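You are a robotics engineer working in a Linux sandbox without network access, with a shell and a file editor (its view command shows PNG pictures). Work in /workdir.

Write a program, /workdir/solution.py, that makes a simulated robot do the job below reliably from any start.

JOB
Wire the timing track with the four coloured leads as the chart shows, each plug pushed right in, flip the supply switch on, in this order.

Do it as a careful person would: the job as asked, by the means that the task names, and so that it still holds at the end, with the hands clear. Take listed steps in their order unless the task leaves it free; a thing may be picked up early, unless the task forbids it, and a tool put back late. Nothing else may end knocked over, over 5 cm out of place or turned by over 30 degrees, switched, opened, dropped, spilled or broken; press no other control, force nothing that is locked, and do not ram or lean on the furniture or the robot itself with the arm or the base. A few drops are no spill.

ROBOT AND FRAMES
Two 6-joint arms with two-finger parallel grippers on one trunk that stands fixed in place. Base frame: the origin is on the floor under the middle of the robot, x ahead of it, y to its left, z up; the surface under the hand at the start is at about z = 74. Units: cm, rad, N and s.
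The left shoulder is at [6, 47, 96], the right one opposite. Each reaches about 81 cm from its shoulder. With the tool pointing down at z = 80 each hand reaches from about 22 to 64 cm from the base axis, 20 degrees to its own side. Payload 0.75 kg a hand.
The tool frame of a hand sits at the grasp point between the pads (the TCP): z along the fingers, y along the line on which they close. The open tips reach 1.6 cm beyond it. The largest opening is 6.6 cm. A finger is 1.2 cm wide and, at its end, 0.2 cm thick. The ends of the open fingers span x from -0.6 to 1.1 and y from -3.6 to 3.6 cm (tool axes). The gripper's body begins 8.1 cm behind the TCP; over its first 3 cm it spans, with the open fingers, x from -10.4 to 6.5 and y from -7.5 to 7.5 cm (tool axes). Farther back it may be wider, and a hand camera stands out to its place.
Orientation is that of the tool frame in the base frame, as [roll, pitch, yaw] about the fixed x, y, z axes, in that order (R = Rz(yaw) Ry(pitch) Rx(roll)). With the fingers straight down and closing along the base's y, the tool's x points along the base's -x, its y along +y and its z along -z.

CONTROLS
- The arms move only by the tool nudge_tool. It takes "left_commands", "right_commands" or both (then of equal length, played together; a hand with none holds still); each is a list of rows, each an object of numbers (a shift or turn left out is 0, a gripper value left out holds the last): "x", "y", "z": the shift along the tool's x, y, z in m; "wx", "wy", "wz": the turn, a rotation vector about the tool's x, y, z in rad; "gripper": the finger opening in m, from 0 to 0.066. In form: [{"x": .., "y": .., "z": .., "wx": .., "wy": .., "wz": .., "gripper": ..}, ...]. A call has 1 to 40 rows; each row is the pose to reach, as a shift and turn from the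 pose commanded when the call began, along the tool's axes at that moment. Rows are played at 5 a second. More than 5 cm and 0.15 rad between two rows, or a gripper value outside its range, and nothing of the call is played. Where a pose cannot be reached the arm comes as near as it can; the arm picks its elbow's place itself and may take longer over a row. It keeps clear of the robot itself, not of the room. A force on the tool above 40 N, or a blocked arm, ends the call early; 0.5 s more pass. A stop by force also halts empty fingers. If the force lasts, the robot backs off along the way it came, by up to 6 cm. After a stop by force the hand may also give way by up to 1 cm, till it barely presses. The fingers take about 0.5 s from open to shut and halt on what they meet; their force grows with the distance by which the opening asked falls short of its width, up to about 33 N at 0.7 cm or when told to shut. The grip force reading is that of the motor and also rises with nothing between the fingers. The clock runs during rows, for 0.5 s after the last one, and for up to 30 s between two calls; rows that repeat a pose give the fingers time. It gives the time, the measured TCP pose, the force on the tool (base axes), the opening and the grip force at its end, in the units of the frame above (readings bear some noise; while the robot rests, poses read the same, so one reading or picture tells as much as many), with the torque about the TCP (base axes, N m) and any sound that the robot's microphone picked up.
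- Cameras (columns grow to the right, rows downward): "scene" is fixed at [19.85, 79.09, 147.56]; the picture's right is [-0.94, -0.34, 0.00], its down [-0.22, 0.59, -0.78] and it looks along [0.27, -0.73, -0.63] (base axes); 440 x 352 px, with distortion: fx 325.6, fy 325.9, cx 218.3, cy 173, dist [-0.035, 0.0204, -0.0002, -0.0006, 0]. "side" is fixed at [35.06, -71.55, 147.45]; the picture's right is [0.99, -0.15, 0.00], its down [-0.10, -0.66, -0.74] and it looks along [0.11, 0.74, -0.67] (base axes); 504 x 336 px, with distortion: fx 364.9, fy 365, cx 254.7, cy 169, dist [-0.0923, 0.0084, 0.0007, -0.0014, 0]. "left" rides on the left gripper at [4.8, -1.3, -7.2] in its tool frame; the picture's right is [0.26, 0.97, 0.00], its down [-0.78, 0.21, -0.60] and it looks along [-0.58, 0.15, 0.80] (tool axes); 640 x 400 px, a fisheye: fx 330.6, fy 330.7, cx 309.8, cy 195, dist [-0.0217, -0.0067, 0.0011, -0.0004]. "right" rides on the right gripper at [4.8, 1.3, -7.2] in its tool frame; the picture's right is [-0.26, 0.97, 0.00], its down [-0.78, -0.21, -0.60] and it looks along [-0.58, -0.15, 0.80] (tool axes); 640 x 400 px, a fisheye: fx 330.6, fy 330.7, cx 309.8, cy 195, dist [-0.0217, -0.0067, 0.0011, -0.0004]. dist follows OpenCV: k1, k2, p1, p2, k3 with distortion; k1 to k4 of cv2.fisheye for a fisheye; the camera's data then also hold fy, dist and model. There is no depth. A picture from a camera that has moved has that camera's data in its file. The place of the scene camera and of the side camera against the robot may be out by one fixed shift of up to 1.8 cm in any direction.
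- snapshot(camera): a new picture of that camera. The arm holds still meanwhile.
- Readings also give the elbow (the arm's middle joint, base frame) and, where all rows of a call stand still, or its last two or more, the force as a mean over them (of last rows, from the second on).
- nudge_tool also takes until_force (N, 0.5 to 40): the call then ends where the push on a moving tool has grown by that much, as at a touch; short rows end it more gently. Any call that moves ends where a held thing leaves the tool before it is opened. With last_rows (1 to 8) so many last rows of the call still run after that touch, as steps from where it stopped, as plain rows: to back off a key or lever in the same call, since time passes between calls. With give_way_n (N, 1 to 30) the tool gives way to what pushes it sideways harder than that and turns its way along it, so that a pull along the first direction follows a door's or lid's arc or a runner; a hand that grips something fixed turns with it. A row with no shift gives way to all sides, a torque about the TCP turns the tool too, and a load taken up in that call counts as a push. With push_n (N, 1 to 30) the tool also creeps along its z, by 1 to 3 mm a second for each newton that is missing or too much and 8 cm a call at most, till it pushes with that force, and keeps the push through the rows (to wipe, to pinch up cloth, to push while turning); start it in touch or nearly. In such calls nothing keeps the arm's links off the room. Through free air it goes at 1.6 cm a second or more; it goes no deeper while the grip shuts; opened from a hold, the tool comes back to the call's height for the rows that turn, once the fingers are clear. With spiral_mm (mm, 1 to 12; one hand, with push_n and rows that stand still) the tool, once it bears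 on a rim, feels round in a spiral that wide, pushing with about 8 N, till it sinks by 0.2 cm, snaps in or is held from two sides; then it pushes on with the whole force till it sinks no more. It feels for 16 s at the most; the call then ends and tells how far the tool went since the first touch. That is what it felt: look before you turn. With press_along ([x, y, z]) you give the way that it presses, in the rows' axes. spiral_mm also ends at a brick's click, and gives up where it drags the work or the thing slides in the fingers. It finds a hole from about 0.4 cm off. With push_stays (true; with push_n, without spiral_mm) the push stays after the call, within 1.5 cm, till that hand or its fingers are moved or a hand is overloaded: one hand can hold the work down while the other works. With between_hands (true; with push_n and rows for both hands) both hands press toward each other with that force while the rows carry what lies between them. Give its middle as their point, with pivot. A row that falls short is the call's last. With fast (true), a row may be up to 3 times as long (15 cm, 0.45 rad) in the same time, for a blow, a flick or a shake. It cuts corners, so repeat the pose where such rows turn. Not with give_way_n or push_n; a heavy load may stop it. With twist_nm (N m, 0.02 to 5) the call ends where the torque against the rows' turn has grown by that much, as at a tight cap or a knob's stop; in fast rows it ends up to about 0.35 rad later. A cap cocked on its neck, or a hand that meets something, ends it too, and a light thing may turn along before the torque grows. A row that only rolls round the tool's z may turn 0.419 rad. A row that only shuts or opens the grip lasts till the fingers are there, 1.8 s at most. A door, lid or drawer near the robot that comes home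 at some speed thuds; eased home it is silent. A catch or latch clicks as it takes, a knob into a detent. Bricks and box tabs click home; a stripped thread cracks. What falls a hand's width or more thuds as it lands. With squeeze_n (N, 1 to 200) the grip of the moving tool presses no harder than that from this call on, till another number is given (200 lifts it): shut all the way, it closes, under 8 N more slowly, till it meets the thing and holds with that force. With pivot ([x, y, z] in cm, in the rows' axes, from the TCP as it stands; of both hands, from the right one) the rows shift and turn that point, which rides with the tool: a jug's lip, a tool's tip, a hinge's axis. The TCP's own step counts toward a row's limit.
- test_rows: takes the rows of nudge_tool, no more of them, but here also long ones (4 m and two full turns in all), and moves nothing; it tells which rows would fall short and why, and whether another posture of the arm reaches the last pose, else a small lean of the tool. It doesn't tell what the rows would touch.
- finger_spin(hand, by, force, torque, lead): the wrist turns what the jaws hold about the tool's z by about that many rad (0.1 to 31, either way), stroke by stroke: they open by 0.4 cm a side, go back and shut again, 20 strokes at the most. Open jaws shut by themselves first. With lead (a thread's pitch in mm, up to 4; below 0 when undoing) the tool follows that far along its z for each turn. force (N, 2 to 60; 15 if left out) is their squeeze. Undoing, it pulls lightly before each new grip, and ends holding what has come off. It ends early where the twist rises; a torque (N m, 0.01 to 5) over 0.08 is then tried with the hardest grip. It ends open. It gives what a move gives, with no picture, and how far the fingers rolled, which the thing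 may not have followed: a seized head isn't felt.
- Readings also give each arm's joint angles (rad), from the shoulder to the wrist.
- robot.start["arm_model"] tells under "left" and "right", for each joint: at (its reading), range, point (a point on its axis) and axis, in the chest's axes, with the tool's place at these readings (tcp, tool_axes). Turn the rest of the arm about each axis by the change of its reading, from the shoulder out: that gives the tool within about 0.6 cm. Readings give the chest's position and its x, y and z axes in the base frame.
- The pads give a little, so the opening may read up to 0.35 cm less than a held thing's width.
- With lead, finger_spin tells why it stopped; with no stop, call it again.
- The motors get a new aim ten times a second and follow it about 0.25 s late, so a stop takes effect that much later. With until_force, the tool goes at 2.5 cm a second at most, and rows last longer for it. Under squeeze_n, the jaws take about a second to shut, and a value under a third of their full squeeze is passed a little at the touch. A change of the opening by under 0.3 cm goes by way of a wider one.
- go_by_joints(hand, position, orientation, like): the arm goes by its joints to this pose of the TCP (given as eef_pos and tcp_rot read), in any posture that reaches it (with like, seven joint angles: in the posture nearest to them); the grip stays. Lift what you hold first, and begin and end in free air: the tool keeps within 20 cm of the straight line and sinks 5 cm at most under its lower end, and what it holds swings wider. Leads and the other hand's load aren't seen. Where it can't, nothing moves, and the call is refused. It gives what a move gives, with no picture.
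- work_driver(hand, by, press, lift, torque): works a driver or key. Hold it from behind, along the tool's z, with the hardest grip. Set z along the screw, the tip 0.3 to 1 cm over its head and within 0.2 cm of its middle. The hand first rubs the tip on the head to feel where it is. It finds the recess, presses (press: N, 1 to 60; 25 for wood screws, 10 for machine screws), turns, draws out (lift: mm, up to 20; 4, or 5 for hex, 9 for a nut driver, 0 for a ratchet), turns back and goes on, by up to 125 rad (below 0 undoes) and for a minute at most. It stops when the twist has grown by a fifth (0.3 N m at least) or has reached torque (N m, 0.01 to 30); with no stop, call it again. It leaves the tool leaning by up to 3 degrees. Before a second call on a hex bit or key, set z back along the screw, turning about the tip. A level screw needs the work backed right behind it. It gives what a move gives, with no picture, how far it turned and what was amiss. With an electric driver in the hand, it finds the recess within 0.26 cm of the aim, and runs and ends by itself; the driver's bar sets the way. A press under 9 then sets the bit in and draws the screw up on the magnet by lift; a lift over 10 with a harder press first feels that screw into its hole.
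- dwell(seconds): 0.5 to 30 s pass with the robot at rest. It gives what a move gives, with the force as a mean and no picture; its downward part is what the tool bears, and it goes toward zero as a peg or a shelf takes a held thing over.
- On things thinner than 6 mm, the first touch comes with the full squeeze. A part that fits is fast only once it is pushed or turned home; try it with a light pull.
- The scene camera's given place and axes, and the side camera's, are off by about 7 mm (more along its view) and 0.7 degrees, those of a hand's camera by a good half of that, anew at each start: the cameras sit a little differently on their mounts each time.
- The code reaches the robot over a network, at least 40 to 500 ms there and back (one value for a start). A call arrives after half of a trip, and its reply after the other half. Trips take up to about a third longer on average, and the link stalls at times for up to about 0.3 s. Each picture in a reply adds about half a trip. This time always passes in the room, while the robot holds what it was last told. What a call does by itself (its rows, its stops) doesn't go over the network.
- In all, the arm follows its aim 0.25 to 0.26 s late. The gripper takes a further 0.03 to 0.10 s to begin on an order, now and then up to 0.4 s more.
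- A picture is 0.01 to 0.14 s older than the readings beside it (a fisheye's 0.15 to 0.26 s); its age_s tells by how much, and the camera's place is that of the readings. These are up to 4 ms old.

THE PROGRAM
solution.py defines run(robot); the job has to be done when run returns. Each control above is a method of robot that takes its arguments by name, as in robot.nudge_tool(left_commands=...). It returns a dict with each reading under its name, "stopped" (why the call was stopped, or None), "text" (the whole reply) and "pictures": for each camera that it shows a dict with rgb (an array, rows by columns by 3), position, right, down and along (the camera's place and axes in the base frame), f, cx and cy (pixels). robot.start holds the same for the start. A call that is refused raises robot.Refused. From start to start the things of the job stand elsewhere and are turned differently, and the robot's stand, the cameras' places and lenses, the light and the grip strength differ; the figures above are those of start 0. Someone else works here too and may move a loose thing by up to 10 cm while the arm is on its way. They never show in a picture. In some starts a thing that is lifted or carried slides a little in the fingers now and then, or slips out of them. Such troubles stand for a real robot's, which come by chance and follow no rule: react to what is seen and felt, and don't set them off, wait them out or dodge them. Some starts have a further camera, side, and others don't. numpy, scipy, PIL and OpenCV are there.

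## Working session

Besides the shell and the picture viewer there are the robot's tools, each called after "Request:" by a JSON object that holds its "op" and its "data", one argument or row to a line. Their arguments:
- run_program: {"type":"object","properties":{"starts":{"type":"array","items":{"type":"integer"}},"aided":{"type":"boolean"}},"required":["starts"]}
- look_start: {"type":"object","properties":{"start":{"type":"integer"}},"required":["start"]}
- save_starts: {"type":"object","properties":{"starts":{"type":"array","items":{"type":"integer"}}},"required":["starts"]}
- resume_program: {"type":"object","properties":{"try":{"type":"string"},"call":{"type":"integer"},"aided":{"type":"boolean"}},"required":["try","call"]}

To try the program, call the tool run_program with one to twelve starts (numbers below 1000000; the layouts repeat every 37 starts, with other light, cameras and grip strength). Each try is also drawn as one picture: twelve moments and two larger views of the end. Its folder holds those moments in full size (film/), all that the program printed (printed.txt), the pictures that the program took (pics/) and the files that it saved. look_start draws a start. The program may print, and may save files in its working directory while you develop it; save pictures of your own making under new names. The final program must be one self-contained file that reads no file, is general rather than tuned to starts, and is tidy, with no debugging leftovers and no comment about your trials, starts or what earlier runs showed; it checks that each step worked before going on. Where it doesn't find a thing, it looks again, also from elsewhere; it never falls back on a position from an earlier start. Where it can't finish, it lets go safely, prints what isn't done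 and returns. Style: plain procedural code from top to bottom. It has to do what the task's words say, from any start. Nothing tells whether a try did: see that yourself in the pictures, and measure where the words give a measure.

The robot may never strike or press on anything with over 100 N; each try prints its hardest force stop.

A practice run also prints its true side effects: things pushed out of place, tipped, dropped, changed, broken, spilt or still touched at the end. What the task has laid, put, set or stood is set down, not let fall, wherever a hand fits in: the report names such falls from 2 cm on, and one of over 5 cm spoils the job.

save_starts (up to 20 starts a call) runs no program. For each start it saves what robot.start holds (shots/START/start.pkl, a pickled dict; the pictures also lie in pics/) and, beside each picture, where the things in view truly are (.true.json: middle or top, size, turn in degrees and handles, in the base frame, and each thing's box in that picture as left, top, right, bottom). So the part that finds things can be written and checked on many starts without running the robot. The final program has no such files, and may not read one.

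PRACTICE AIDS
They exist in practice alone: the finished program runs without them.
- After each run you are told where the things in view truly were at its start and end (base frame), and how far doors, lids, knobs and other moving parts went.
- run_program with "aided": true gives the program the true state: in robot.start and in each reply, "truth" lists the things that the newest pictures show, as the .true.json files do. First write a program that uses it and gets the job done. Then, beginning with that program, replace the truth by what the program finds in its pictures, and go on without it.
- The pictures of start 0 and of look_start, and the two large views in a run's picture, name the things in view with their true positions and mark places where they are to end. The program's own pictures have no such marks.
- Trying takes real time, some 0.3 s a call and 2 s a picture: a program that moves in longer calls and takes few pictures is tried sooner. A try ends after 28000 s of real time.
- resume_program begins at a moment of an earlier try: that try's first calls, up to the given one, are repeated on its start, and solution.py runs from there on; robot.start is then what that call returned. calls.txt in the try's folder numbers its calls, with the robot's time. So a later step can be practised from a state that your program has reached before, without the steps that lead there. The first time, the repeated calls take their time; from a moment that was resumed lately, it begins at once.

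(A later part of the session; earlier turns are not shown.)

```bash
cd /workdir; cat src/f_work.py
```

```text
# ---------------------------------------------------------------- picking up and laying down

CARRY_HEIGHT = 5.1  # of the fingertips: just clear of the leads that are plugged in
IN_HAND = np.array([0.2, 0.06, 0.2, 0.2, 0.08, 0.015])
PLUG_WIDTHS, LEAD_WIDTHS = (0.9, 1.33), (0.12, 0.39)  # what the opening reads with them in the fingers
# How the fingers stand over a plug or lead: tilted ahead, rolled about it, turned against it, how open, how far ahead.
Grip = namedtuple("Grip", "tilt roll skew opening ahead", defaults=(0.0, 0.0, NARROW, 0.0))


def grip_pose(spot, grip, height=0.0):
    """The tool with the fingertips astride a spot, the lower one at this height over the table."""
    height += 0.54 * abs(np.sin(grip.tilt)) + grip.opening / 2 * abs(np.sin(grip.roll))
    return (rigid([*spot[:2, 3], height], [0, 0, heading(spot) + grip.skew])
            @ tool_pose(np.array([grip.ahead, 0.45 * grip.roll, 0]), 0.0, grip.tilt, grip.roll))


def hover_pose(spot, grip):
    return grip_pose(spot, grip) @ rigid([0.8, 0, -7])


def can_grip(cell, hand, spot, grip, margin=0.0):
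    return all(clearance(cell, tool, grip.opening) > 0.55 and ease(hand, posture(cell, hand, tool)) > margin
               for tool in (grip_pose(spot, grip), hover_pose(spot, grip)))


def touch_down(cell, hand, tool):
    """Lowers the hand to a pose on the table, and on until it no longer follows."""
    for depth in np.arange(0.25, 1.3, 0.25):
        move(cell, hand, nudged(tool, [0, 0, -depth]), stride=0.6, free=False)
        if true_tool(cell, hand)[2, 3] - tool[2, 3] + depth > 0.27:
            return


def reach_down(cell, hand, spot, grip, find):
    """Sets the open fingertips on the table astride a spot, which find(view, spot, close) sights anew on the way."""
    def sight(close):
        found = find(look_at_table(cell, hand), spot, close)
        if found is None or clearance(cell, grip_pose(found, grip), grip.opening) < 0.2:
            say('lost', found is None or clearance(cell, grip_pose(found, grip), grip.opening))  #D
            raise GiveUp("the lead doesn't lie as it did")
        say('sight', pose_text(found))  #D
        return found

    travel(cell, hand, hover_pose(spot, grip), NARROW)
    spot = sight(False)
    for _ in range(2):
        move(cell, hand, grip_pose(spot, grip, 1.8), stride=2.0, opening=grip.opening)
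        spot = sight(True)
        touch_down(cell, hand, grip_pose(spot, grip))
        spot = sight(True)
        miss = step_between(grip_pose(spot, grip), true_tool(cell, hand))[:3] @ spot[:3, :3]
        say('miss', miss)  #D
        if all(abs(miss) < [0.6, 0.26 * grip.opening, 0.6]):
            return spot
        shift(cell, hand, [0, 0, 3])
    raise GiveUp("the fingers don't come down astride the lead")


def take_hold(cell, hand, colour, pose, grip, widths):
    """Shuts the fingers on what lies between them at this pose and checks its width. Rolled, they sink as they shut."""
    if grip.roll:
        sink = 0.3 + (grip.opening - widths[1]) / 2 * abs(np.sin(grip.roll))
        shift(cell, hand, [0, 0, -sink], 0.15, opening=widths[1] + 0.25, free=False)
    tool = true_tool(cell, hand)
    hand.load = SimpleNamespace(colour=colour, pose=inv(tool) @ pose, origin=tool, widths=widths)
    set_opening(cell, hand, 0)
    check_hold(hand)


def check_hold(hand):
    if not hand.load.widths[0] < hand.width < hand.load.widths[1]:
        raise GiveUp(f"the {hand.name} fingers don't hold just what they should")


def pick(cell, hand, plug, grip):
    """Grips a plug on the table from behind."""
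    def find(view, spot, close):
        pose = spot @ rigid(-GRIP_POINT)
        for other in [] if close else spot_plugs(view, plug.colour):
            if norm(step_between(pose, other.pose) * [1, 1, 1, 0, 0, 5]) < 3:
                return other.pose @ rigid(GRIP_POINT)
        pose, match = fit_plug(view, plug.colour, pose, ON_TABLE * [1, 1, 3, 1, 1, 1])
        say('match', match)  #D
        return pose @ rigid(GRIP_POINT) if match > (0.5 if close else 0.7) else None

    cell.misses[plug.colour] += 1
    spot = reach_down(cell, hand, plug.pose @ rigid(GRIP_POINT), grip, find)
    take_hold(cell, hand, plug.colour, spot @ rigid(-GRIP_POINT), grip, PLUG_WIDTHS)


def carrying_way(start, goal, height=CARRY_HEIGHT):
    """The poses by which a hand carries a lead: up, then low along the boxes, to above its goal."""
    first, last = carry(start, FINGER_TIP), carry(goal, FINGER_TIP)
    raised, above = nudged(start, [0, 0, height - first[2]]), nudged(goal, [0, 0, height - last[2]])
    return [raised, nudged(raised, [np.clip(first[0], -15, -10) - first[0], 0.15 * (last[1] - first[1]), 0]),
            nudged(above, [min(-10 - last[0], 0), 0, 0]), above]


def lay_down(cell, hand, tool):
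    """Sets down what the hand holds, with the tool at this pose."""
    if norm(step_between(true_tool(cell, hand), tool)) > 1:
        move(cell, hand, *carrying_way(true_tool(cell, hand), tool), nudged(tool, [0, 0, 1.5]))
        touch_down(cell, hand, tool)
    let_go(cell, hand)


def let_go(cell, hand):
    """Opens the fingers and lifts them off."""
    hand.load = None
    set_opening(cell, hand, max(hand.width, min(hand.width + 1.3, NARROW)))
    if true_tool(cell, hand)[2, 3] < 7:
        shift(cell, hand, -6 * true_tool(cell, hand)[:3, 2])


def recover(cell, hand):
    """After a step that failed: lays back what the hand still holds, or at least sets it down, and lifts it off."""
    tool = true_tool(cell, hand)
    tip = carry(tool, FINGER_TIP)
    if hand.load and hand.width > 0.12:
        for goal in (hand.load.origin, nudged(tool, [min(-9 - tip[0], 0), 0, 0.3 - tip[2]])):
            with suppress(GiveUp):
                return lay_down(cell, hand, goal)
    with suppress(GiveUp):
        let_go(cell, hand)


def lay_aside(cell, hand, plug, grip, spot):
    """Lays a plug where it's easier to take, or where the other hand can take it."""
    pick(cell, hand, plug, grip)
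    lay_down(cell, hand, grip_pose(spot, Grip(grip.tilt)))
    cell.misses[plug.colour], cell.on_top = 0, plug.colour


def pull_clear(cell, hand, colour, spot, grip, goal, height):
    """Takes a lead at a spot and draws it along at a height, so that its plug comes to lie free."""
    cell.pulled.append(spot)
    spot = reach_down(cell, hand, spot, grip, lambda view, near, close: find_lead(view, colour, near, close))
    take_hold(cell, hand, colour, spot, grip, LEAD_WIDTHS)
    raised = nudged(true_tool(cell, hand), [0, 0, height])
    move(cell, hand, raised, grip_pose(goal, grip, height), grip_pose(goal, grip, 0.5), stride=2.0)
    let_go(cell, hand)
    cell.misses[colour] = 0


# ---------------------------------------------------------------- plugging in

TILTS = [0.35, 0.4, 0.47, 0.25, 0.57]
IN_SOCKET = np.array([0.5, 0.03, 0.03, 0.2, 0.03, 0.02])


def socket_pose(socket, tilt, roll, back=0.0):
    """The tool when the plug that it holds is this far from home."""
    tip = socket_place(socket) + turn([roll, 0, 0]) @ (GRIP_POINT - [back, 0, 0.45])
    return tool_pose(tip, 0.0, tilt, roll)


def approaches(cell, socket):
    """The hands that reach a socket, each with a tilt and a roll toward its own side, the easiest first.

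    Tilt and roll keep the elbow bent, without which a push goes astray. The hand needs room to sag as it pushes.
    """
    def room(tool):
        return distance_to_obstacles(carry(tool, hand_points(NARROW)), set(cell.seated) - {socket}).min()

    ways = []
    for hand, tilt in product(cell.hands, TILTS):
        for roll in -hand.side * np.radians([0, 8, 16, 24, 32]):
            ahead, home, before = (socket_pose(socket, tilt, roll, back) for back in (-1.5, 0, 5))
            if room(home) > 0.7 and within_reach(cell, hand, ahead, home, before, margin=0.02):
                elbow, tight = posture(cell, hand, home)[2], room(socket_pose(socket, tilt - 0.07, roll)) < 0.5
                if elbow > 0.88:
                    cost = abs(roll) + 2 * abs(tilt - TILT) + 4 * max(1.1 - elbow, 0) + 0.5 * tight
                    ways.append((cost, (hand, tilt, roll)))
                if elbow > 1.1:
                    break
    return [way for _, way in sorted(ways, key=lambda way: way[0])]


def load_pose(cell, hand):
    return true_tool(cell, hand) @ hand.load.pose


def pin_place(cell, hand, socket):
    """Where the tip of the held plug's pin is, from the mouth of a socket."""
    return carry(load_pose(cell, hand), [PINS[hand.load.colour][0], 0, 0]) - socket_place(socket)


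def fit_held_plug(view, tool, load):
    """Lays the outline of a plug in the fingers on the picture: as it sat, or else as it may have slid and tipped."""
    def fit(pose, slide=(0, 0, 0), tip=0.0, flat=False):
        roll, pitch = np.arctan2(-pose[1, 2], pose[1, 1]), np.arctan2(-pose[2, 0], pose[0, 0])
        between_pads = (rigid(carry(pose, GRIP_POINT + slide) * [1, 0, 1], [0, pitch + tip, 0])
                        @ rigid(-GRIP_POINT, [0 if flat else roll, 0, 0]))
        pose, match = fit_plug(view, load.colour, tool @ between_pads, IN_HAND)
        return inv(tool) @ pose, match

    pose, match = fit(load.pose)
    if match > 0.8:
        return pose, match
    others = [fit(load.pose, [x, 0, z], tip, flat=True)
              for x, z, tip in product((-0.5, 0, 0.5), (-0.2, 0.3), (-0.4, -0.2, 0, 0.2))]
    others = [fit(other) for other, _ in sorted(others, key=lambda other: -other[1])[:6]]
    other, better = max(others, key=lambda other: other[1])
    return (other, better) if better > match + 0.1 else (pose, match)


def look_at_load(cell, hand):
    """Sees how the plug sits in the fingers, and where the hand is before the boxes. Tells whether it saw the plug."""
    check_hold(hand)
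    view, load, tool = look(cell, hand), hand.load, true_tool(cell, hand)
    pose, match = fit_held_plug(view, tool, load)
    if match > 0.55:
        load.pose = pose
    covered = shadow(view, [carry(tool @ load.pose, part) for part in plug_solids(load.colour)], margin=2)
    locate(cell, hand, view, covered | seated_shadow(cell, view))
    say('load', pose_text(rigid(rotation=[0, np.pi, 0]) @ load.pose), match, 'at', pose_text(load_pose(cell, hand)))  #D
    view.fits = [(load.colour, inv(hand.mount) @ load.pose, match)]  #D
    return match > 0.55


def aligned_pose(cell, hand, socket, depth):
    """The tool when its plug points straight into the socket, with the pin's tip this deep."""
    axes = load_pose(cell, hand)[:3, :3]
    home = rigid(socket_place(socket), turn(np.cross(axes[:, 0], [1, 0, 0])) @ axes) @ inv(hand.load.pose)
    joints = posture(cell, hand, home)
    if clearance(cell, home, NARROW) < 0.2 or ease(hand, joints) < -0.03 or joints[2] < 0.75:
        raise GiveUp("the plug sits badly in the fingers")
    return nudged(home, [depth - PINS[hand.load.colour][0], 0, 0])


def line_up(cell, hand, socket, aside):
    """Brings the pin's tip just before the socket, this far aside. Each run starts from behind, for like friction."""
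    offset = aside
    for _ in range(4):
        move(cell, hand, *(nudged(aligned_pose(cell, hand, socket, depth), offset) for depth in (-0.85, -0.2)),
             stride=0.25, free=False)
        miss = (pin_place(cell, hand, socket) - aside) * [0, 1, 1]
        say('line', miss)  #D
        if norm(miss) < 0.14:
            return
        offset = offset - 0.6 * miss


def try_socket(cell, hand, socket):
    """Feels lightly for the socket with the pin and, once it has entered, pushes on. Tells whether it snapped in."""
    length = PINS[hand.load.colour][0]
    log = [pin_place(cell, hand, socket)]  #D
    snapped = "snap" in press(cell, hand, [1, 0.5, 0.5], 8, push_n=5)
    log.append(pin_place(cell, hand, socket))  #D
    for force in (12, 16):
        depth, *aside = pin_place(cell, hand, socket)
        if not snapped and 0.2 * length < depth < length + 0.1 and norm(aside) < 0.2 + 0.1 * depth:
            snapped = "snap" in press(cell, hand, [1, 0.45, 0.3], 3, push_n=force, spiral_mm=1)
    realign(cell, hand)
    say('RESULT', socket, hand.name, *log, pin_place(cell, hand, socket), snapped)  #D
    return snapped


def next_aim(failures):
    """How far aside of where it's seen a socket most likely is, if the pin didn't enter at these places."""
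    places = np.mgrid[0:1, -0.4:0.41:0.05, -0.4:0.41:0.05].reshape(3, -1).T
    odds = np.exp(-(norm(places, axis=1) / 0.21) ** 2)
    for failure in failures:
        odds *= 1 - 0.8 * np.exp(-(norm((places - failure)[:, 1:], axis=1) / 0.18) ** 2)
    return places[odds.argmax()]


def seat(cell, hand, socket):
    """Brings the plug that the hand holds before a socket home, and lets go of it."""
    cell.unchecked.append(socket)
    failures = []
    while len(failures) < 6:
        move(cell, hand, aligned_pose(cell, hand, socket, -1.1), stride=0.6)
        if not look_at_load(cell, hand) and failures:
            break
        line_up(cell, hand, socket, next_aim(failures))
        if try_socket(cell, hand, socket):
            cell.seated[socket] = hand.load.colour
            return let_go(cell, hand)
        failures.append(pin_place(cell, hand, socket))
        shift(cell, hand, [-1.8 * failures[-1][0] - 1.1, 0, 0], 0.4, free=False)
    raise GiveUp(f"the plug doesn't go into {socket}")


def plug_in(cell, hand, plug, grip, socket, roll):
    """Takes a plug from the table and pushes it home in a socket."""
    pick(cell, hand, plug, grip)
    cell.misses[plug.colour] += 2
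    move(cell, hand, *carrying_way(true_tool(cell, hand), socket_pose(socket, grip.tilt, roll, 4.0)))
    cell.misses[plug.colour] = 0
    if not look_at_load(cell, hand):
        shift(cell, hand, [-2, 0, 0])
        if not look_at_load(cell, hand):
            raise GiveUp("the plug has shifted in the fingers")
    seat(cell, hand, socket)


def gap_at(view, socket):
    """How far the plug stands out of its socket in this view; None if none is seen there."""
    colour = colour_for(socket)
    pose, match = fit_plug(view, colour, rigid(socket_place(socket)), IN_SOCKET)
    body = shadow(view, [carry(pose, plug_solids(colour)[0])]) & ~view.hidden
    say('gap', socket, socket_place(socket)[0] - pose[0, 3], match, view.colours[colour][body].mean())  #D
    if match > 0.55 and view.colours[colour][body].sum() > 0.6 * body.sum():
        return socket_place(socket)[0] - pose[0, 3]
    return None


def push_again(cell, hand, socket, tilt, roll, gap):
    """Grips a plug that stands out of its socket, and pushes it home."""
    tool = socket_pose(socket, tilt, roll, gap)
    move(cell, hand, tool @ rigid([0, 0, -3]), tool, stride=1.0, opening=NARROW, free=False)
    take_hold(cell, hand, colour_for(socket), rigid(socket_place(socket) - [gap, 0, 0]), Grip(tilt), PLUG_WIDTHS)
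    press(cell, hand, [1, 0.45, 0.3], 8, push_n=10)
    realign(cell, hand)
    let_go(cell, hand)


def check_socket(cell, socket):
    """Looks whether a socket's plug is right in, and pushes it again if it seems to stand out at all."""
    ways = approaches(cell, socket)
    if not ways:
        raise GiveUp(f"no hand reaches {socket}")
    (hand, tilt, roll), empty, allowed = ways[0], cell.popped, 0.07
    make_room(cell, hand)
    for aside in (0, 2, -1, 0):
        above = nudged(socket_pose(socket, tilt, roll, 1.0) @ rigid([0, 0, -6]), [0, hand.side * aside, 0])
        travel(cell, hand, above, 4.0)
        view = look(cell, hand)
        empty |= any(mark.socket == socket for mark in locate(cell, hand, view))
        gap = gap_at(view, socket)
        if gap is not None and -0.27 < gap < allowed:
            cell.seated[socket] = colour_for(socket)
            return
        if gap is not None and gap > 0:
            push_again(cell, hand, socket, tilt, roll, gap)
            empty, allowed = empty or gap > 0.4, min(allowed + 0.08, 0.27)
    if empty:
        cell.seated.pop(socket, None)
```

```bash
cd /workdir; cat src/a_model.py src/b_arm.py | grep -v '#D$'
```

```text
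"""Wire the timing track as its chart shows, then switch the supply on.

Places are in cm, in the frame of the track's row of boxes: the origin lies on the table under
the supply's socket, x runs into the boxes, y along them to the left and z up. The hand cameras
find this frame from the print on the boxes, which also calibrates the arms as they work.
A plug's frame sits in the middle of its body's front face, with x along the pin.
"""
from collections import Counter, namedtuple
from contextlib import suppress
from functools import lru_cache
from itertools import product
from types import SimpleNamespace

import cv2
import numpy as np
from numpy.linalg import inv, norm
from scipy import ndimage
from scipy.spatial.transform import Rotation

# ---------------------------------------------------------------- the things of the job

# The chart: for each lead its socket on the timer, and the one on a gate or the supply.
CHART = {"green": ("1", "START"), "black": ("DC IN", "DC OUT"), "red": ("2", "FINISH"), "yellow": ("3", "SPLIT")}
# Boxes: x of the front, y of the middle, width, height.
BOXES = {
    "START": (1.5, 51.0, 5.5, 7.5),
    "SPLIT": (1.5, 39.5, 5.5, 7.5),
    "timer": (0.0, 21.0, 19.9, 7.9),
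    "supply": (0.0, 0.0, 8.8, 7.0),
    "FINISH": (1.5, -14.5, 5.5, 7.5),
}
# Sockets: box, y, radius of the hole.
SOCKETS = {
    "START": ("START", 51.0, 0.2),
    "SPLIT": ("SPLIT", 39.5, 0.2),
    "1": ("timer", 28.2, 0.2),
    "2": ("timer", 23.4, 0.2),
    "3": ("timer", 18.6, 0.2),
    "DC IN": ("timer", 13.8, 0.3),
    "DC OUT": ("supply", 0.0, 0.3),
    "FINISH": ("FINISH", -14.5, 0.2),
}
SOCKET_Z = 4.0
BOX_DEPTH = 12.0
TABLE_HEIGHT = 74.0  # in the base frame
TABLE_X, TABLE_Y = (-31.0, 2.5), (-32.0, 57.5)  # the free table before the boxes
# What stands on the table, by its lowest and highest corner: the boxes, the arches, the switch, the track, a tray.
OBSTACLES = np.array(
    [[[x, y - width / 2, 0], [BOX_DEPTH, y + width / 2, height]] for x, y, width, height in BOXES.values()]
    + [[[7, BOXES[gate][1] - 0.8, 0], [25, BOXES[gate][1] + 0.8, height]]
       for gate, height in (("START", 17.6), ("SPLIT", 16.6), ("FINISH", 11.6))]
    + [[[2.5, -1.2, 0], [5.7, 1.2, 8.4]], [[9, -19, 0], [23, 56, 9]], [[-6, -41, 0], [14, -20.5, 5]]])
# Print on the fronts: box, text, y of its middle, z of its base line, height of a capital.
LABELS = [
    ("START", "START", 51.0, 6.05, 0.998),
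    ("SPLIT", "SPLIT", 39.5, 5.99, 1.136),
    ("timer", "Skelvane", 25.76, 6.27, 1.113),
    ("timer", "LAP", 19.79, 6.27, 1.098),
    ("timer", "TIMER", 15.28, 6.27, 1.098),
    ("timer", "1", 28.2, 1.25, 1.166),
    ("timer", "2", 23.4, 1.25, 1.145),
    ("timer", "3", 18.6, 1.25, 1.145),
    ("timer", "DC IN", 13.8, 1.41, 0.846),
    ("supply", "12 V SUPPLY", 0.0, 5.65, 0.831),
    ("supply", "DC OUT", 0.0, 1.52, 0.594),
    ("FINISH", "FINISH", -14.5, 6.06, 0.984),
]
# The print's letters, 40 units high: width, and the strokes' middle lines.
GLYPHS = {
    " ": (16, ""),
    "1": (32, "8,32 18,37 17,3|8,3 26,3"),
    "2": (32, "6,32 12,37 21,37 26,32 24,24 8,9 5,3 26,3"),
    "3": (32, "6,32 11,37 21,37 26,30 21,23 15,21 22,19 26,12 23,5 13,3 6,8"),
    "A": (42, "6,3 21,39 36,3|12,14 30,13"),
    "C": (42, "35,31 31,36 21,37 10,34 6,20 10,7 21,2 31,5 35,10"),
    "D": (42, "8,3 8,37 24,36 33,31 36,18 32,7 20,3 8,3"),
    "E": (39, "32,37 8,36 8,3 33,3|8,20 30,20"),
    "F": (36, "8,3 8,36 30,37|8,18 29,18"),
    "H": (42, "8,3 8,37|34,2 34,37|7,21 35,21"),
    "I": (16, "8,3 8,37"),
    "L": (36, "8,37 8,3 30,3"),
    "M": (48, "7,3 9,38 24,4 39,38 41,3"),
    "N": (42, "7,3 8,38 33,2 34,37"),
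    "O": (45, "22,38 10,33 6,19 10,7 22,2 34,6 40,19 35,33 22,38"),
    "P": (39, "8,3 8,37 26,36 33,32 32,22 26,17 8,17"),
    "R": (42, "8,3 8,36 26,37 34,33 35,26 29,19 8,18|24,18 35,2"),
    "S": (39, "31,33 26,37 16,37 10,35 7,29 10,24 31,17 33,11 30,5 22,2 13,3 6,8"),
    "T": (36, "4,37 31,37|18,37 18,3"),
    "U": (42, "8,37 8,11 12,5 21,2 29,5 34,10 34,37"),
    "V": (39, "6,37 20,1 34,37"),
    "Y": (39, "6,38 19,17 32,38|20,19 19,3"),
    "a": (32, "8,25 16,29 24,25 26,4 29,3|24,17 7,14 6,5 13,2 24,8"),
    "e": (32, "6,16 27,17 23,26 16,28 9,25 5,16 9,5 17,2 24,5"),
    "k": (32, "8,38 7,3|24,27 9,12|17,17 26,3"),
    "l": (16, "8,38 8,3"),
    "n": (36, "8,28 8,3|9,23 19,28 26,27 28,21 28,3"),
    "v": (32, "5,27 16,1 27,28"),
}
KERNING = {"TA": -5, "LY": -6}
PRINT_SCALE = 25  # pixels a cm in the drawings of the fronts

PLUG_RADIUS, BODY_LENGTH, SLEEVE_LENGTH = 0.593, 3.0, 0.9
GRIP_POINT = np.array([-1.8, 0.0, 0.0])
PLUG_TAIL = np.array([-BODY_LENGTH - SLEEVE_LENGTH, 0.0, 0.0])
LEAD_LENGTH = 45.3
# Pins: length, radius.
PINS = {"green": (1.4, 0.175), "yellow": (1.4, 0.175), "red": (1.4, 0.175), "black": (0.95, 0.275)}

# ---------------------------------------------------------------- the robot's hands

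MOVING_JOINTS = [0, 1, 3, 4, 5, 6]
WIDE, NARROW = 6.6, 2.7  # openings of the fingers
# Points of a finger in tool axes, with y counted outward from half the opening.
FINGER_TIP = np.array([0.49, 0.0, 1.55])
FINGER_EDGES = np.array([
    [[-1.78, 0.47, -3.2], [-0.05, 0.0, 1.55]],
    [[-0.05, 0.0, 1.55], [1.03, 0.0, 1.55]],
    [[0.9, 0.24, 1.59], [1.59, 1.65, -1.78]],
])
FINGER_PARTS = [
    np.array([[-0.05, 0.0, 1.55], [1.03, 0.0, 1.55], [-0.05, 0.15, 1.55], [1.0, 0.15, 1.55], [-2.45, 0.65, -5.05],
              [-2.45, 2.54, -5.05], [1.9, 0.57, -3.69], [1.85, 1.9, -3.0], [1.9, 2.54, -3.69]]),
    np.array([[x, y, z] for x, z in ((1.9, -3.69), (2.72, -4.6), (2.89, -5.02), (2.61, -5.58), (1.23, -8.0),
                                     (-2.45, -8.0), (-2.45, -5.05)) for y in (0.108 * (1.55 - z), 2.54)]),
]
# The rest of a hand, by lowest and highest corner: the fingers' rail, the wrist, and a camera on either side.
HAND_PARTS = np.array([[[-2.5, -7.5, -9.7], [1.5, 7.5, -7.3]], [[-3.5, -3.5, -20], [3.5, 3.5, -9.7]],
                       [[-11.5, -2.4, -13.5], [-3.5, 2.4, -10]], [[2.5, -3.0, -10.5], [6.5, 3.0, -7]]])
TRUNK_FRONT, TRUNK_TOP = 17.8, 83.6  # in the base frame: the robot keeps its hands out of this


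class GiveUp(Exception):
    """A step can't be done."""


# ---------------------------------------------------------------- poses

ABOUT_TURN = np.diag([-1.0, -1.0, 1.0, 1.0])


def turn(vector):
    return cv2.Rodrigues(np.asarray(vector, float))[0]


def rigid(position=(0, 0, 0), rotation=(0, 0, 0)):
    """A 4 x 4 pose from a position and a rotation vector or matrix."""
    pose = np.eye(4)
    pose[:3, :3] = turn(rotation) if np.ndim(rotation) == 1 else Rotation.from_matrix(rotation).as_matrix()
    pose[:3, 3] = position
    return pose


def carry(pose, points):
    return np.asarray(points, float) @ pose[:3, :3].T + pose[:3, 3]


def nudged(pose, step):
    """The pose shifted by step[:3] and turned about its own origin by step[3:], in the outer axes."""
    out = pose.copy()
    out[:3, 3] += step[:3]
    if len(step) > 3:
        out[:3, :3] = turn(step[3:]) @ pose[:3, :3]
    return out


def step_between(start, end):
    return np.r_[end[:3, 3] - start[:3, 3], Rotation.from_matrix(end[:3, :3] @ start[:3, :3].T).as_rotvec()]


def cross_matrix(v):
    return np.cross(np.eye(3), v)


def wrapped(angle):
    return (angle + np.pi) % (2 * np.pi) - np.pi


def tool_pose(tip, yaw=0.0, tilt=0.0, roll=0.0):
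    """The tool with the fingertips at tip, facing along yaw, the fingers tilted ahead and rolled about that way."""
    axes = turn([0, 0, yaw]) @ turn([roll, 0, 0]) @ turn([0, np.pi - tilt, 0])
    return rigid(tip - axes @ FINGER_TIP, axes)


def facing(tool):
    return np.arctan2(-tool[1, 0], -tool[0, 0])


def heading(plug):
    return np.arctan2(plug[1, 0], plug[0, 0])


def socket_place(name):
    box, y, _ = SOCKETS[name]
    return np.array([BOXES[box][0], y, SOCKET_Z])


def colour_for(socket):
    return next(colour for colour, sockets in CHART.items() if socket in sockets)


# ---------------------------------------------------------------- arms

OFFSET_SPREAD = np.radians([1.2, 1.0, 1.2, 3.0, 3.0, 4.0])
PLAY_SPREAD = np.array([0.2, 0.2, 0.2, 0.01, 0.01, 0.01])
# How far (rad) the joints come to rest behind their command, by weight and friction: turning forward, turning back.
LAGS = np.array([[3.5, -9, 1, 1, 1, 5], [-4.5, -34, -15.5, -1, -2, -5]]) / 1000
COMPLIANCE = np.array([10, 3.7, 3.7, 12, 8, 45]) / 1000  # of the joints, in rad for a N m


def set_up(robot):
    """All that is known about the robot and the table.

    cell.state holds the place and turn of the boxes in the base frame and, for each arm, the offsets
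    of its joint readings and the play that is left over at the tool; cell.cov is its covariance.
    """
    cell = SimpleNamespace(robot=robot, hands=[], state=np.zeros(28), fronts=draw_fronts(), seated={},
                           unchecked=[], popped=False, tries=Counter(), misses=Counter(), pulled=[], stops=0,
                           on_top=None, chance=np.random.default_rng(0))
    cell.cov = np.diag(np.r_[2.0, 2.0, 0.7, 0.02, OFFSET_SPREAD, PLAY_SPREAD, OFFSET_SPREAD, PLAY_SPREAD] ** 2)
    chest = rigid(robot.start["chest position"], np.transpose(robot.start["chest axes"]))
    for name, side, slot in (("left", 1, 4), ("right", -1, 16)):
        model = robot.start["arm_model"][name]
        at, limits, points, axes = (np.array(model[key])[MOVING_JOINTS] for key in ("at", "range", "point", "axis"))
        cell.hands.append(SimpleNamespace(
            name=name, side=side, offsets=slice(slot, slot + 6), play=slice(slot + 6, slot + 12),
            at=at, limits=limits, points=carry(chest, points),
            axes=axes / norm(axes, axis=1)[:, None] @ chest[:3, :3].T,
            home=chest @ rigid(model["tcp"], np.transpose(model["tool_axes"])), read=None, load=None,
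            lags=LAGS.copy(), ways=np.zeros(6)))
    take_readings(cell, robot.start)
    for hand in cell.hands:
        hand.aim = hand.read
        hand.mount = inv(hand.read) @ given_pose(robot.start["pictures"][hand.name])
    return cell


def take_readings(cell, reply):
    """Notes the readings. What is known of an arm's play fades as the arm moves. A pop is a plug coming out."""
    if "pop" in str(reply.get("heard")):
        cell.popped = True
        cell.unchecked += [socket for socket in cell.seated if socket not in cell.unchecked]
    for hand in cell.hands:
        turned = Rotation.from_euler("xyz", reply[hand.name + "_tcp_rot"]).as_matrix()
        read = rigid(reply[hand.name + "_eef_pos"], turned)
        if hand.read is not None:
            step = step_between(hand.read, read)
            kept = np.exp(-norm(step[:3]) / 30 - norm(step[3:]))
            cell.state[hand.play] *= kept
            cell.cov[hand.play] *= kept
            cell.cov[:, hand.play] *= kept
            cell.cov[hand.play, hand.play] += (1 - kept ** 2) * np.diag(PLAY_SPREAD ** 2)
        hand.read = read
        rounded = np.array(reply[hand.name + "_joint angles"])[MOVING_JOINTS]
        fine = solve_joints(hand, read, rounded)
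        hand.joints = rounded if fine is None else fine
        hand.width = reply[hand.name + "_gripper_width"]
        hand.force = np.array(reply[hand.name + "_contact_force"])


def forward(hand, joints):
    """The tool's pose in the base frame at these joint angles, and the joints' axes and points."""
    rotation, shift, axes, points = np.eye(3), np.zeros(3), [], []
    for axis, point, angle in zip(hand.axes, hand.points, joints - hand.at):
        axes.append(rotation @ axis)
        points.append(rotation @ point + shift)
        rotation = rotation @ turn(axis * angle)
        shift = points[-1] - rotation @ point
    pose = rigid(shift)
    pose[:3, :3] = rotation
    return pose @ hand.home, np.array(axes), np.array(points)


def solve_joints(hand, pose, joints):
    """The joint angles nearest to the given ones for a pose in the base frame, or None."""
    for _ in range(40):
        now, axes, points = forward(hand, joints)
        weight = np.array([1, 1, 1, 20, 20, 20])
        error = step_between(now, pose) * weight
        if norm(error) < 1e-3:
            return joints
        jacobian = np.c_[np.cross(axes, now[:3, 3] - points), axes].T * weight[:, None]
        step = np.linalg.solve(jacobian.T @ jacobian + 0.05 * np.eye(6), jacobian.T @ error)
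        joints = joints + step * min(1.0, 0.35 / abs(step).max())
    return None


def boxes_in_base(state):
    return rigid(state[:3], [0, 0, state[3]])


def true_tool(cell, hand, state=None):
    """Where the tool truly is."""
    state = cell.state if state is None else state
    pose = forward(hand, hand.joints + state[hand.offsets])[0]
    return nudged(inv(boxes_in_base(state)) @ pose, state[hand.play])


def posture(cell, hand, tool, near=None):
    """The joint readings at which the tool truly has this pose, or None.

    They lie near the given ones, else the elbow is up and the wrist bent down.
    """
    pose = boxes_in_base(cell.state) @ nudged(tool, -cell.state[hand.play])
    if near is None:
        reach = pose[:3, 3] - hand.points[1]
        near = np.array([-hand.side * np.arctan2(reach[1], reach[0]), 0.6, 1.7, 0.0, 0.85, 0.0])
        start, axes, _ = forward(hand, near)
        near[5] = wrapped(facing(pose) - facing(start)) * np.sign(axes[5, 2])
    joints = solve_joints(hand, pose, near + cell.state[hand.offsets])
    return None if joints is None else wrapped(joints - cell.state[hand.offsets])


def ease(hand, joints):
    """How far (rad) the arm is from a joint's stop, a straight elbow or wrist, or the trunk; below 0 it's too near."""
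    if joints is None:
        return -1.0
    to_stop = np.minimum(joints - hand.limits[:, 0], hand.limits[:, 1] - joints).min()
    x, _, z = carry(forward(hand, joints)[0], hand_points(NARROW)).T
    to_trunk = np.maximum(x - TRUNK_FRONT, z - TRUNK_TOP).min()
    return min(to_stop - 0.06, (joints[2] - 0.5) / 2, joints[4] - 0.15, 1.9 - abs(joints[3]), (to_trunk - 0.7) / 30)


def line(start, end, stride=3.0, swing=None):
    """Poses on the straight way between two, turning about the vertical by swing (else the short way)."""
    if swing is None:
        swing = wrapped(facing(end) - facing(start))
    rest = step_between(start, nudged(end, [0, 0, 0, 0, 0, -swing]))
    count = int(np.ceil(max(norm(rest[:3]) / stride, (abs(swing) + norm(rest[3:])) / 0.13, 1)))
    return [nudged(nudged(start, rest * part), [0, 0, 0, 0, 0, swing * part])
            for part in np.arange(1, count + 1) / count]


def swing_between(cell, hand, start, end):
    """The turn about the vertical between two true poses, the way round that the wrist allows."""
    swing = wrapped(facing(end) - facing(start))
    first, last = posture(cell, hand, start), posture(cell, hand, end)
    if first is None or last is None:
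        return swing
    by_joints = forward(hand, (first + last) / 2)[1][:, 2] @ (last - first)
    return by_joints + wrapped(swing - by_joints)


def way_through(cell, hand, tools, stride=3.0):
    return [tool for start, end in zip(tools, tools[1:])
            for tool in line(start, end, stride, swing_between(cell, hand, start, end))]


def within_reach(cell, hand, *tools, margin=0.0):
    """Whether the arm can take these poses and the straight ways between them."""
    return (all(ease(hand, posture(cell, hand, tool)) >= margin for tool in tools)
            and all(ease(hand, posture(cell, hand, tool)) > -0.03 for tool in way_through(cell, hand, tools)[::2]))


def lag_scale(hand, joints):
    """The shoulder's lag grows with the reach."""
    return np.r_[1, norm((forward(hand, joints)[0][:3, 3] - hand.points[1])[:2]) / 50, 1, 1, 1, 1]


def aim_for(hand, joints):
    """The pose to command so that the joints, turning the way they do, come to rest at these angles."""
    lags = (hand.lags[0] * (1 + hand.ways) + hand.lags[1] * (1 - hand.ways)) / 2
    return forward(hand, joints + lags * lag_scale(hand, joints))[0]


def realign(cell, hand):
    """Commands the hand's present pose in absolute terms, as rows count from a pose that a stop leaves unknown."""
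    hand.ways = np.zeros(6)
    hand.aim = aim_for(hand, hand.joints)
    try:
        reply = cell.robot.go_by_joints(
            hand=hand.name, position=hand.aim[:3, 3].tolist(), like=np.insert(hand.joints, 2, 0.0).tolist(),
            orientation=Rotation.from_matrix(hand.aim[:3, :3]).as_euler("xyz").tolist())
    except cell.robot.Refused:
        hand.aim = hand.read
    else:
        take_readings(cell, reply)


def play(cell, hand, aims, opening, wait):
    """Commands these poses in turn, and the opening after a wait of some rows. Gives the last reply's text."""
    aims = [aim for start, end in zip([hand.aim] + aims, aims) for aim in line(start, end, 4.8)]
    for first in range(0, len(aims), 40):
        rows = []
        for aim in aims[first:first + 40]:
            step = step_between(np.eye(4), inv(hand.aim) @ aim) / [100, 100, 100, 1, 1, 1]
            rows.append(dict(zip(("x", "y", "z", "wx", "wy", "wz"), map(float, step))))
            if opening is not None and len(rows) > wait:
                rows[-1]["gripper"] = min(float(opening) / 100, 0.066)
        try:
            reply = cell.robot.nudge_tool(**{hand.name + "_commands": rows})
        except cell.robot.Refused as reason:
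            raise GiveUp(f"a move was refused: {reason}") from reason
        hand.aim = aim
        take_readings(cell, reply)
        if reply["stopped"]:
            cell.stops += 1
            realign(cell, hand)
            raise GiveUp(f"the {hand.name} hand was stopped: {reply['stopped']}")
        if "out of reach" in reply["text"]:
            realign(cell, hand)
    return reply["text"]


def steer(cell, hand, path, opening=None, wait=0):
    """Leads the joints through these angles, against their friction. Gives the text of the reply."""
    aims = []
    for before, joints in zip([hand.joints] + path, path):
        hand.ways = np.clip(hand.ways + (joints - before) / 0.001, -1, 1)
        aims.append(aim_for(hand, joints))
    return play(cell, hand, aims + aims[-1:], opening, wait)


def joint_path(cell, hand, tools, stride):
    """The joint angles on straight ways through true poses. A stretch out of reach is bridged by the joints."""
    path, skipped = [hand.joints], 0
    for tool in way_through(cell, hand, [true_tool(cell, hand), *tools], stride):
        joints = posture(cell, hand, tool, path[-1])
        skipped += 1
        if ease(hand, joints) > -0.035 and abs(joints - path[-1]).max() < 0.6 * skipped:
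            path += list(np.linspace(path[-1], joints, skipped + 1)[1:])
            skipped = 0
    if skipped:
        raise GiveUp(f"the {hand.name} arm doesn't reach that far")
    return path[1:]


def move(cell, hand, *tools, stride=3.0, opening=None, free=True):
    """Goes through these true poses. In free air it learns how far the joints trail, and checks that it got there."""
    start, path = hand.joints, joint_path(cell, hand, tools, stride)
    text = steer(cell, hand, path, opening)
    behind = (path[-1] - hand.joints) / lag_scale(hand, hand.joints)
    if free and abs(behind[:3]).max() < 0.015:
        turning = hand.ways * (abs(hand.ways) == 1) * (abs(path[-1] - start) > 0.002)
        hand.lags += (0.2 * abs(turning) + np.outer([0.1, -0.1], turning)) * np.clip(behind, -0.005, 0.005)
        hand.lags = np.clip(hand.lags, LAGS - 0.012, LAGS + 0.012)
    elif free:
        realign(cell, hand)
        if norm((true_tool(cell, hand) - tools[-1])[:3, 3]) < 2.5:
            text = move(cell, hand, tools[-1], stride=stride, free=False)
        if norm((true_tool(cell, hand) - tools[-1])[:3, 3]) > 1.3:
            raise GiveUp(f"the {hand.name} hand is held back")
    return text


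def shift(cell, hand, step, stride=1.5, **options):
    return move(cell, hand, nudged(true_tool(cell, hand), step), stride=stride, **options)


def yielding(cell, hand):
    """Which way the command must run ahead of the fingertips for them to bear straight on the boxes."""
    pose, axes, points = forward(hand, hand.joints)
    levers = np.cross(axes, carry(pose, FINGER_TIP) - points) @ boxes_in_base(cell.state)[:3, :3]
    way = levers.T @ (COMPLIANCE * levers[:, 0])
    return way / way[0]


def press(cell, hand, shares, rows, **options):
    """Lets the robot press toward the boxes by feel, making up for these shares of the arm's yielding.

    The hand must be realigned afterwards. Gives what was heard.
    """
    way = yielding(cell, hand) * shares
    along = (true_tool(cell, hand)[:3, :3].T @ way / norm(way)).tolist()
    reply = cell.robot.nudge_tool(**{hand.name + "_commands": [{}] * rows}, press_along=along, **options)
    take_readings(cell, reply)
    return str(reply.get("heard"))


def set_opening(cell, hand, opening):
    """Lets the arm relax where it is, then opens or shuts the fingers."""
    hand.ways = np.zeros(6)
    steer(cell, hand, [hand.joints] * 4, opening, wait=2)


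def distance_to_obstacles(points, seated=()):
    """How far points are from what stands on the table and from the plugs in these sockets."""
    plug = np.array([[-BODY_LENGTH - SLEEVE_LENGTH, -PLUG_RADIUS, -PLUG_RADIUS], [0, PLUG_RADIUS, PLUG_RADIUS]])
    boxes, points = np.array([*OBSTACLES, *(plug + socket_place(socket) for socket in seated)]), points[:, None]
    return norm(np.maximum(np.maximum(boxes[:, 0] - points, points - boxes[:, 1]), 0), axis=2).min(1)


@lru_cache
def hand_points(opening):
    points = [np.stack(np.meshgrid(*(np.linspace(low, high, int((high - low) / 1.5) + 2) for low, high in part.T)), -1)
              for part in HAND_PARTS]
    for part in FINGER_PARTS:
        for side in (1, -1):
            corners = finger_points(part, side, opening)
            points.append(np.linspace(corners, corners[2], 6))
    return np.vstack([part.reshape(-1, 3) for part in points])


def clearance(cell, tool, opening):
    return distance_to_obstacles(carry(tool, hand_points(round(opening, 1))), cell.seated).min()


def travel(cell, hand, goal, opening):
    """Takes an empty hand to a pose, by a way above and before the boxes if the straight one is tight."""
    start = true_tool(cell, hand)
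    wide = max(opening, hand.width)
    least = min(2.0, clearance(cell, start, wide), clearance(cell, goal, wide)) - 0.2
    for height, back in ((0, 9), (8, -8), (12, -14), (20, -18)):
        stops = [nudged(tool, [min(back - tool[0, 3], 0), 0, max(height - tool[2, 3], 0)]) for tool in (start, goal)]
        if all(clearance(cell, tool, wide) > least for tool in line(*stops, swing=swing_between(cell, hand, *stops))):
            break
    stops = [stop for stop, end in zip(stops, (start, goal)) if norm(stop - end) > 0]
    move(cell, hand, *stops, goal, stride=4.0, opening=opening)
```

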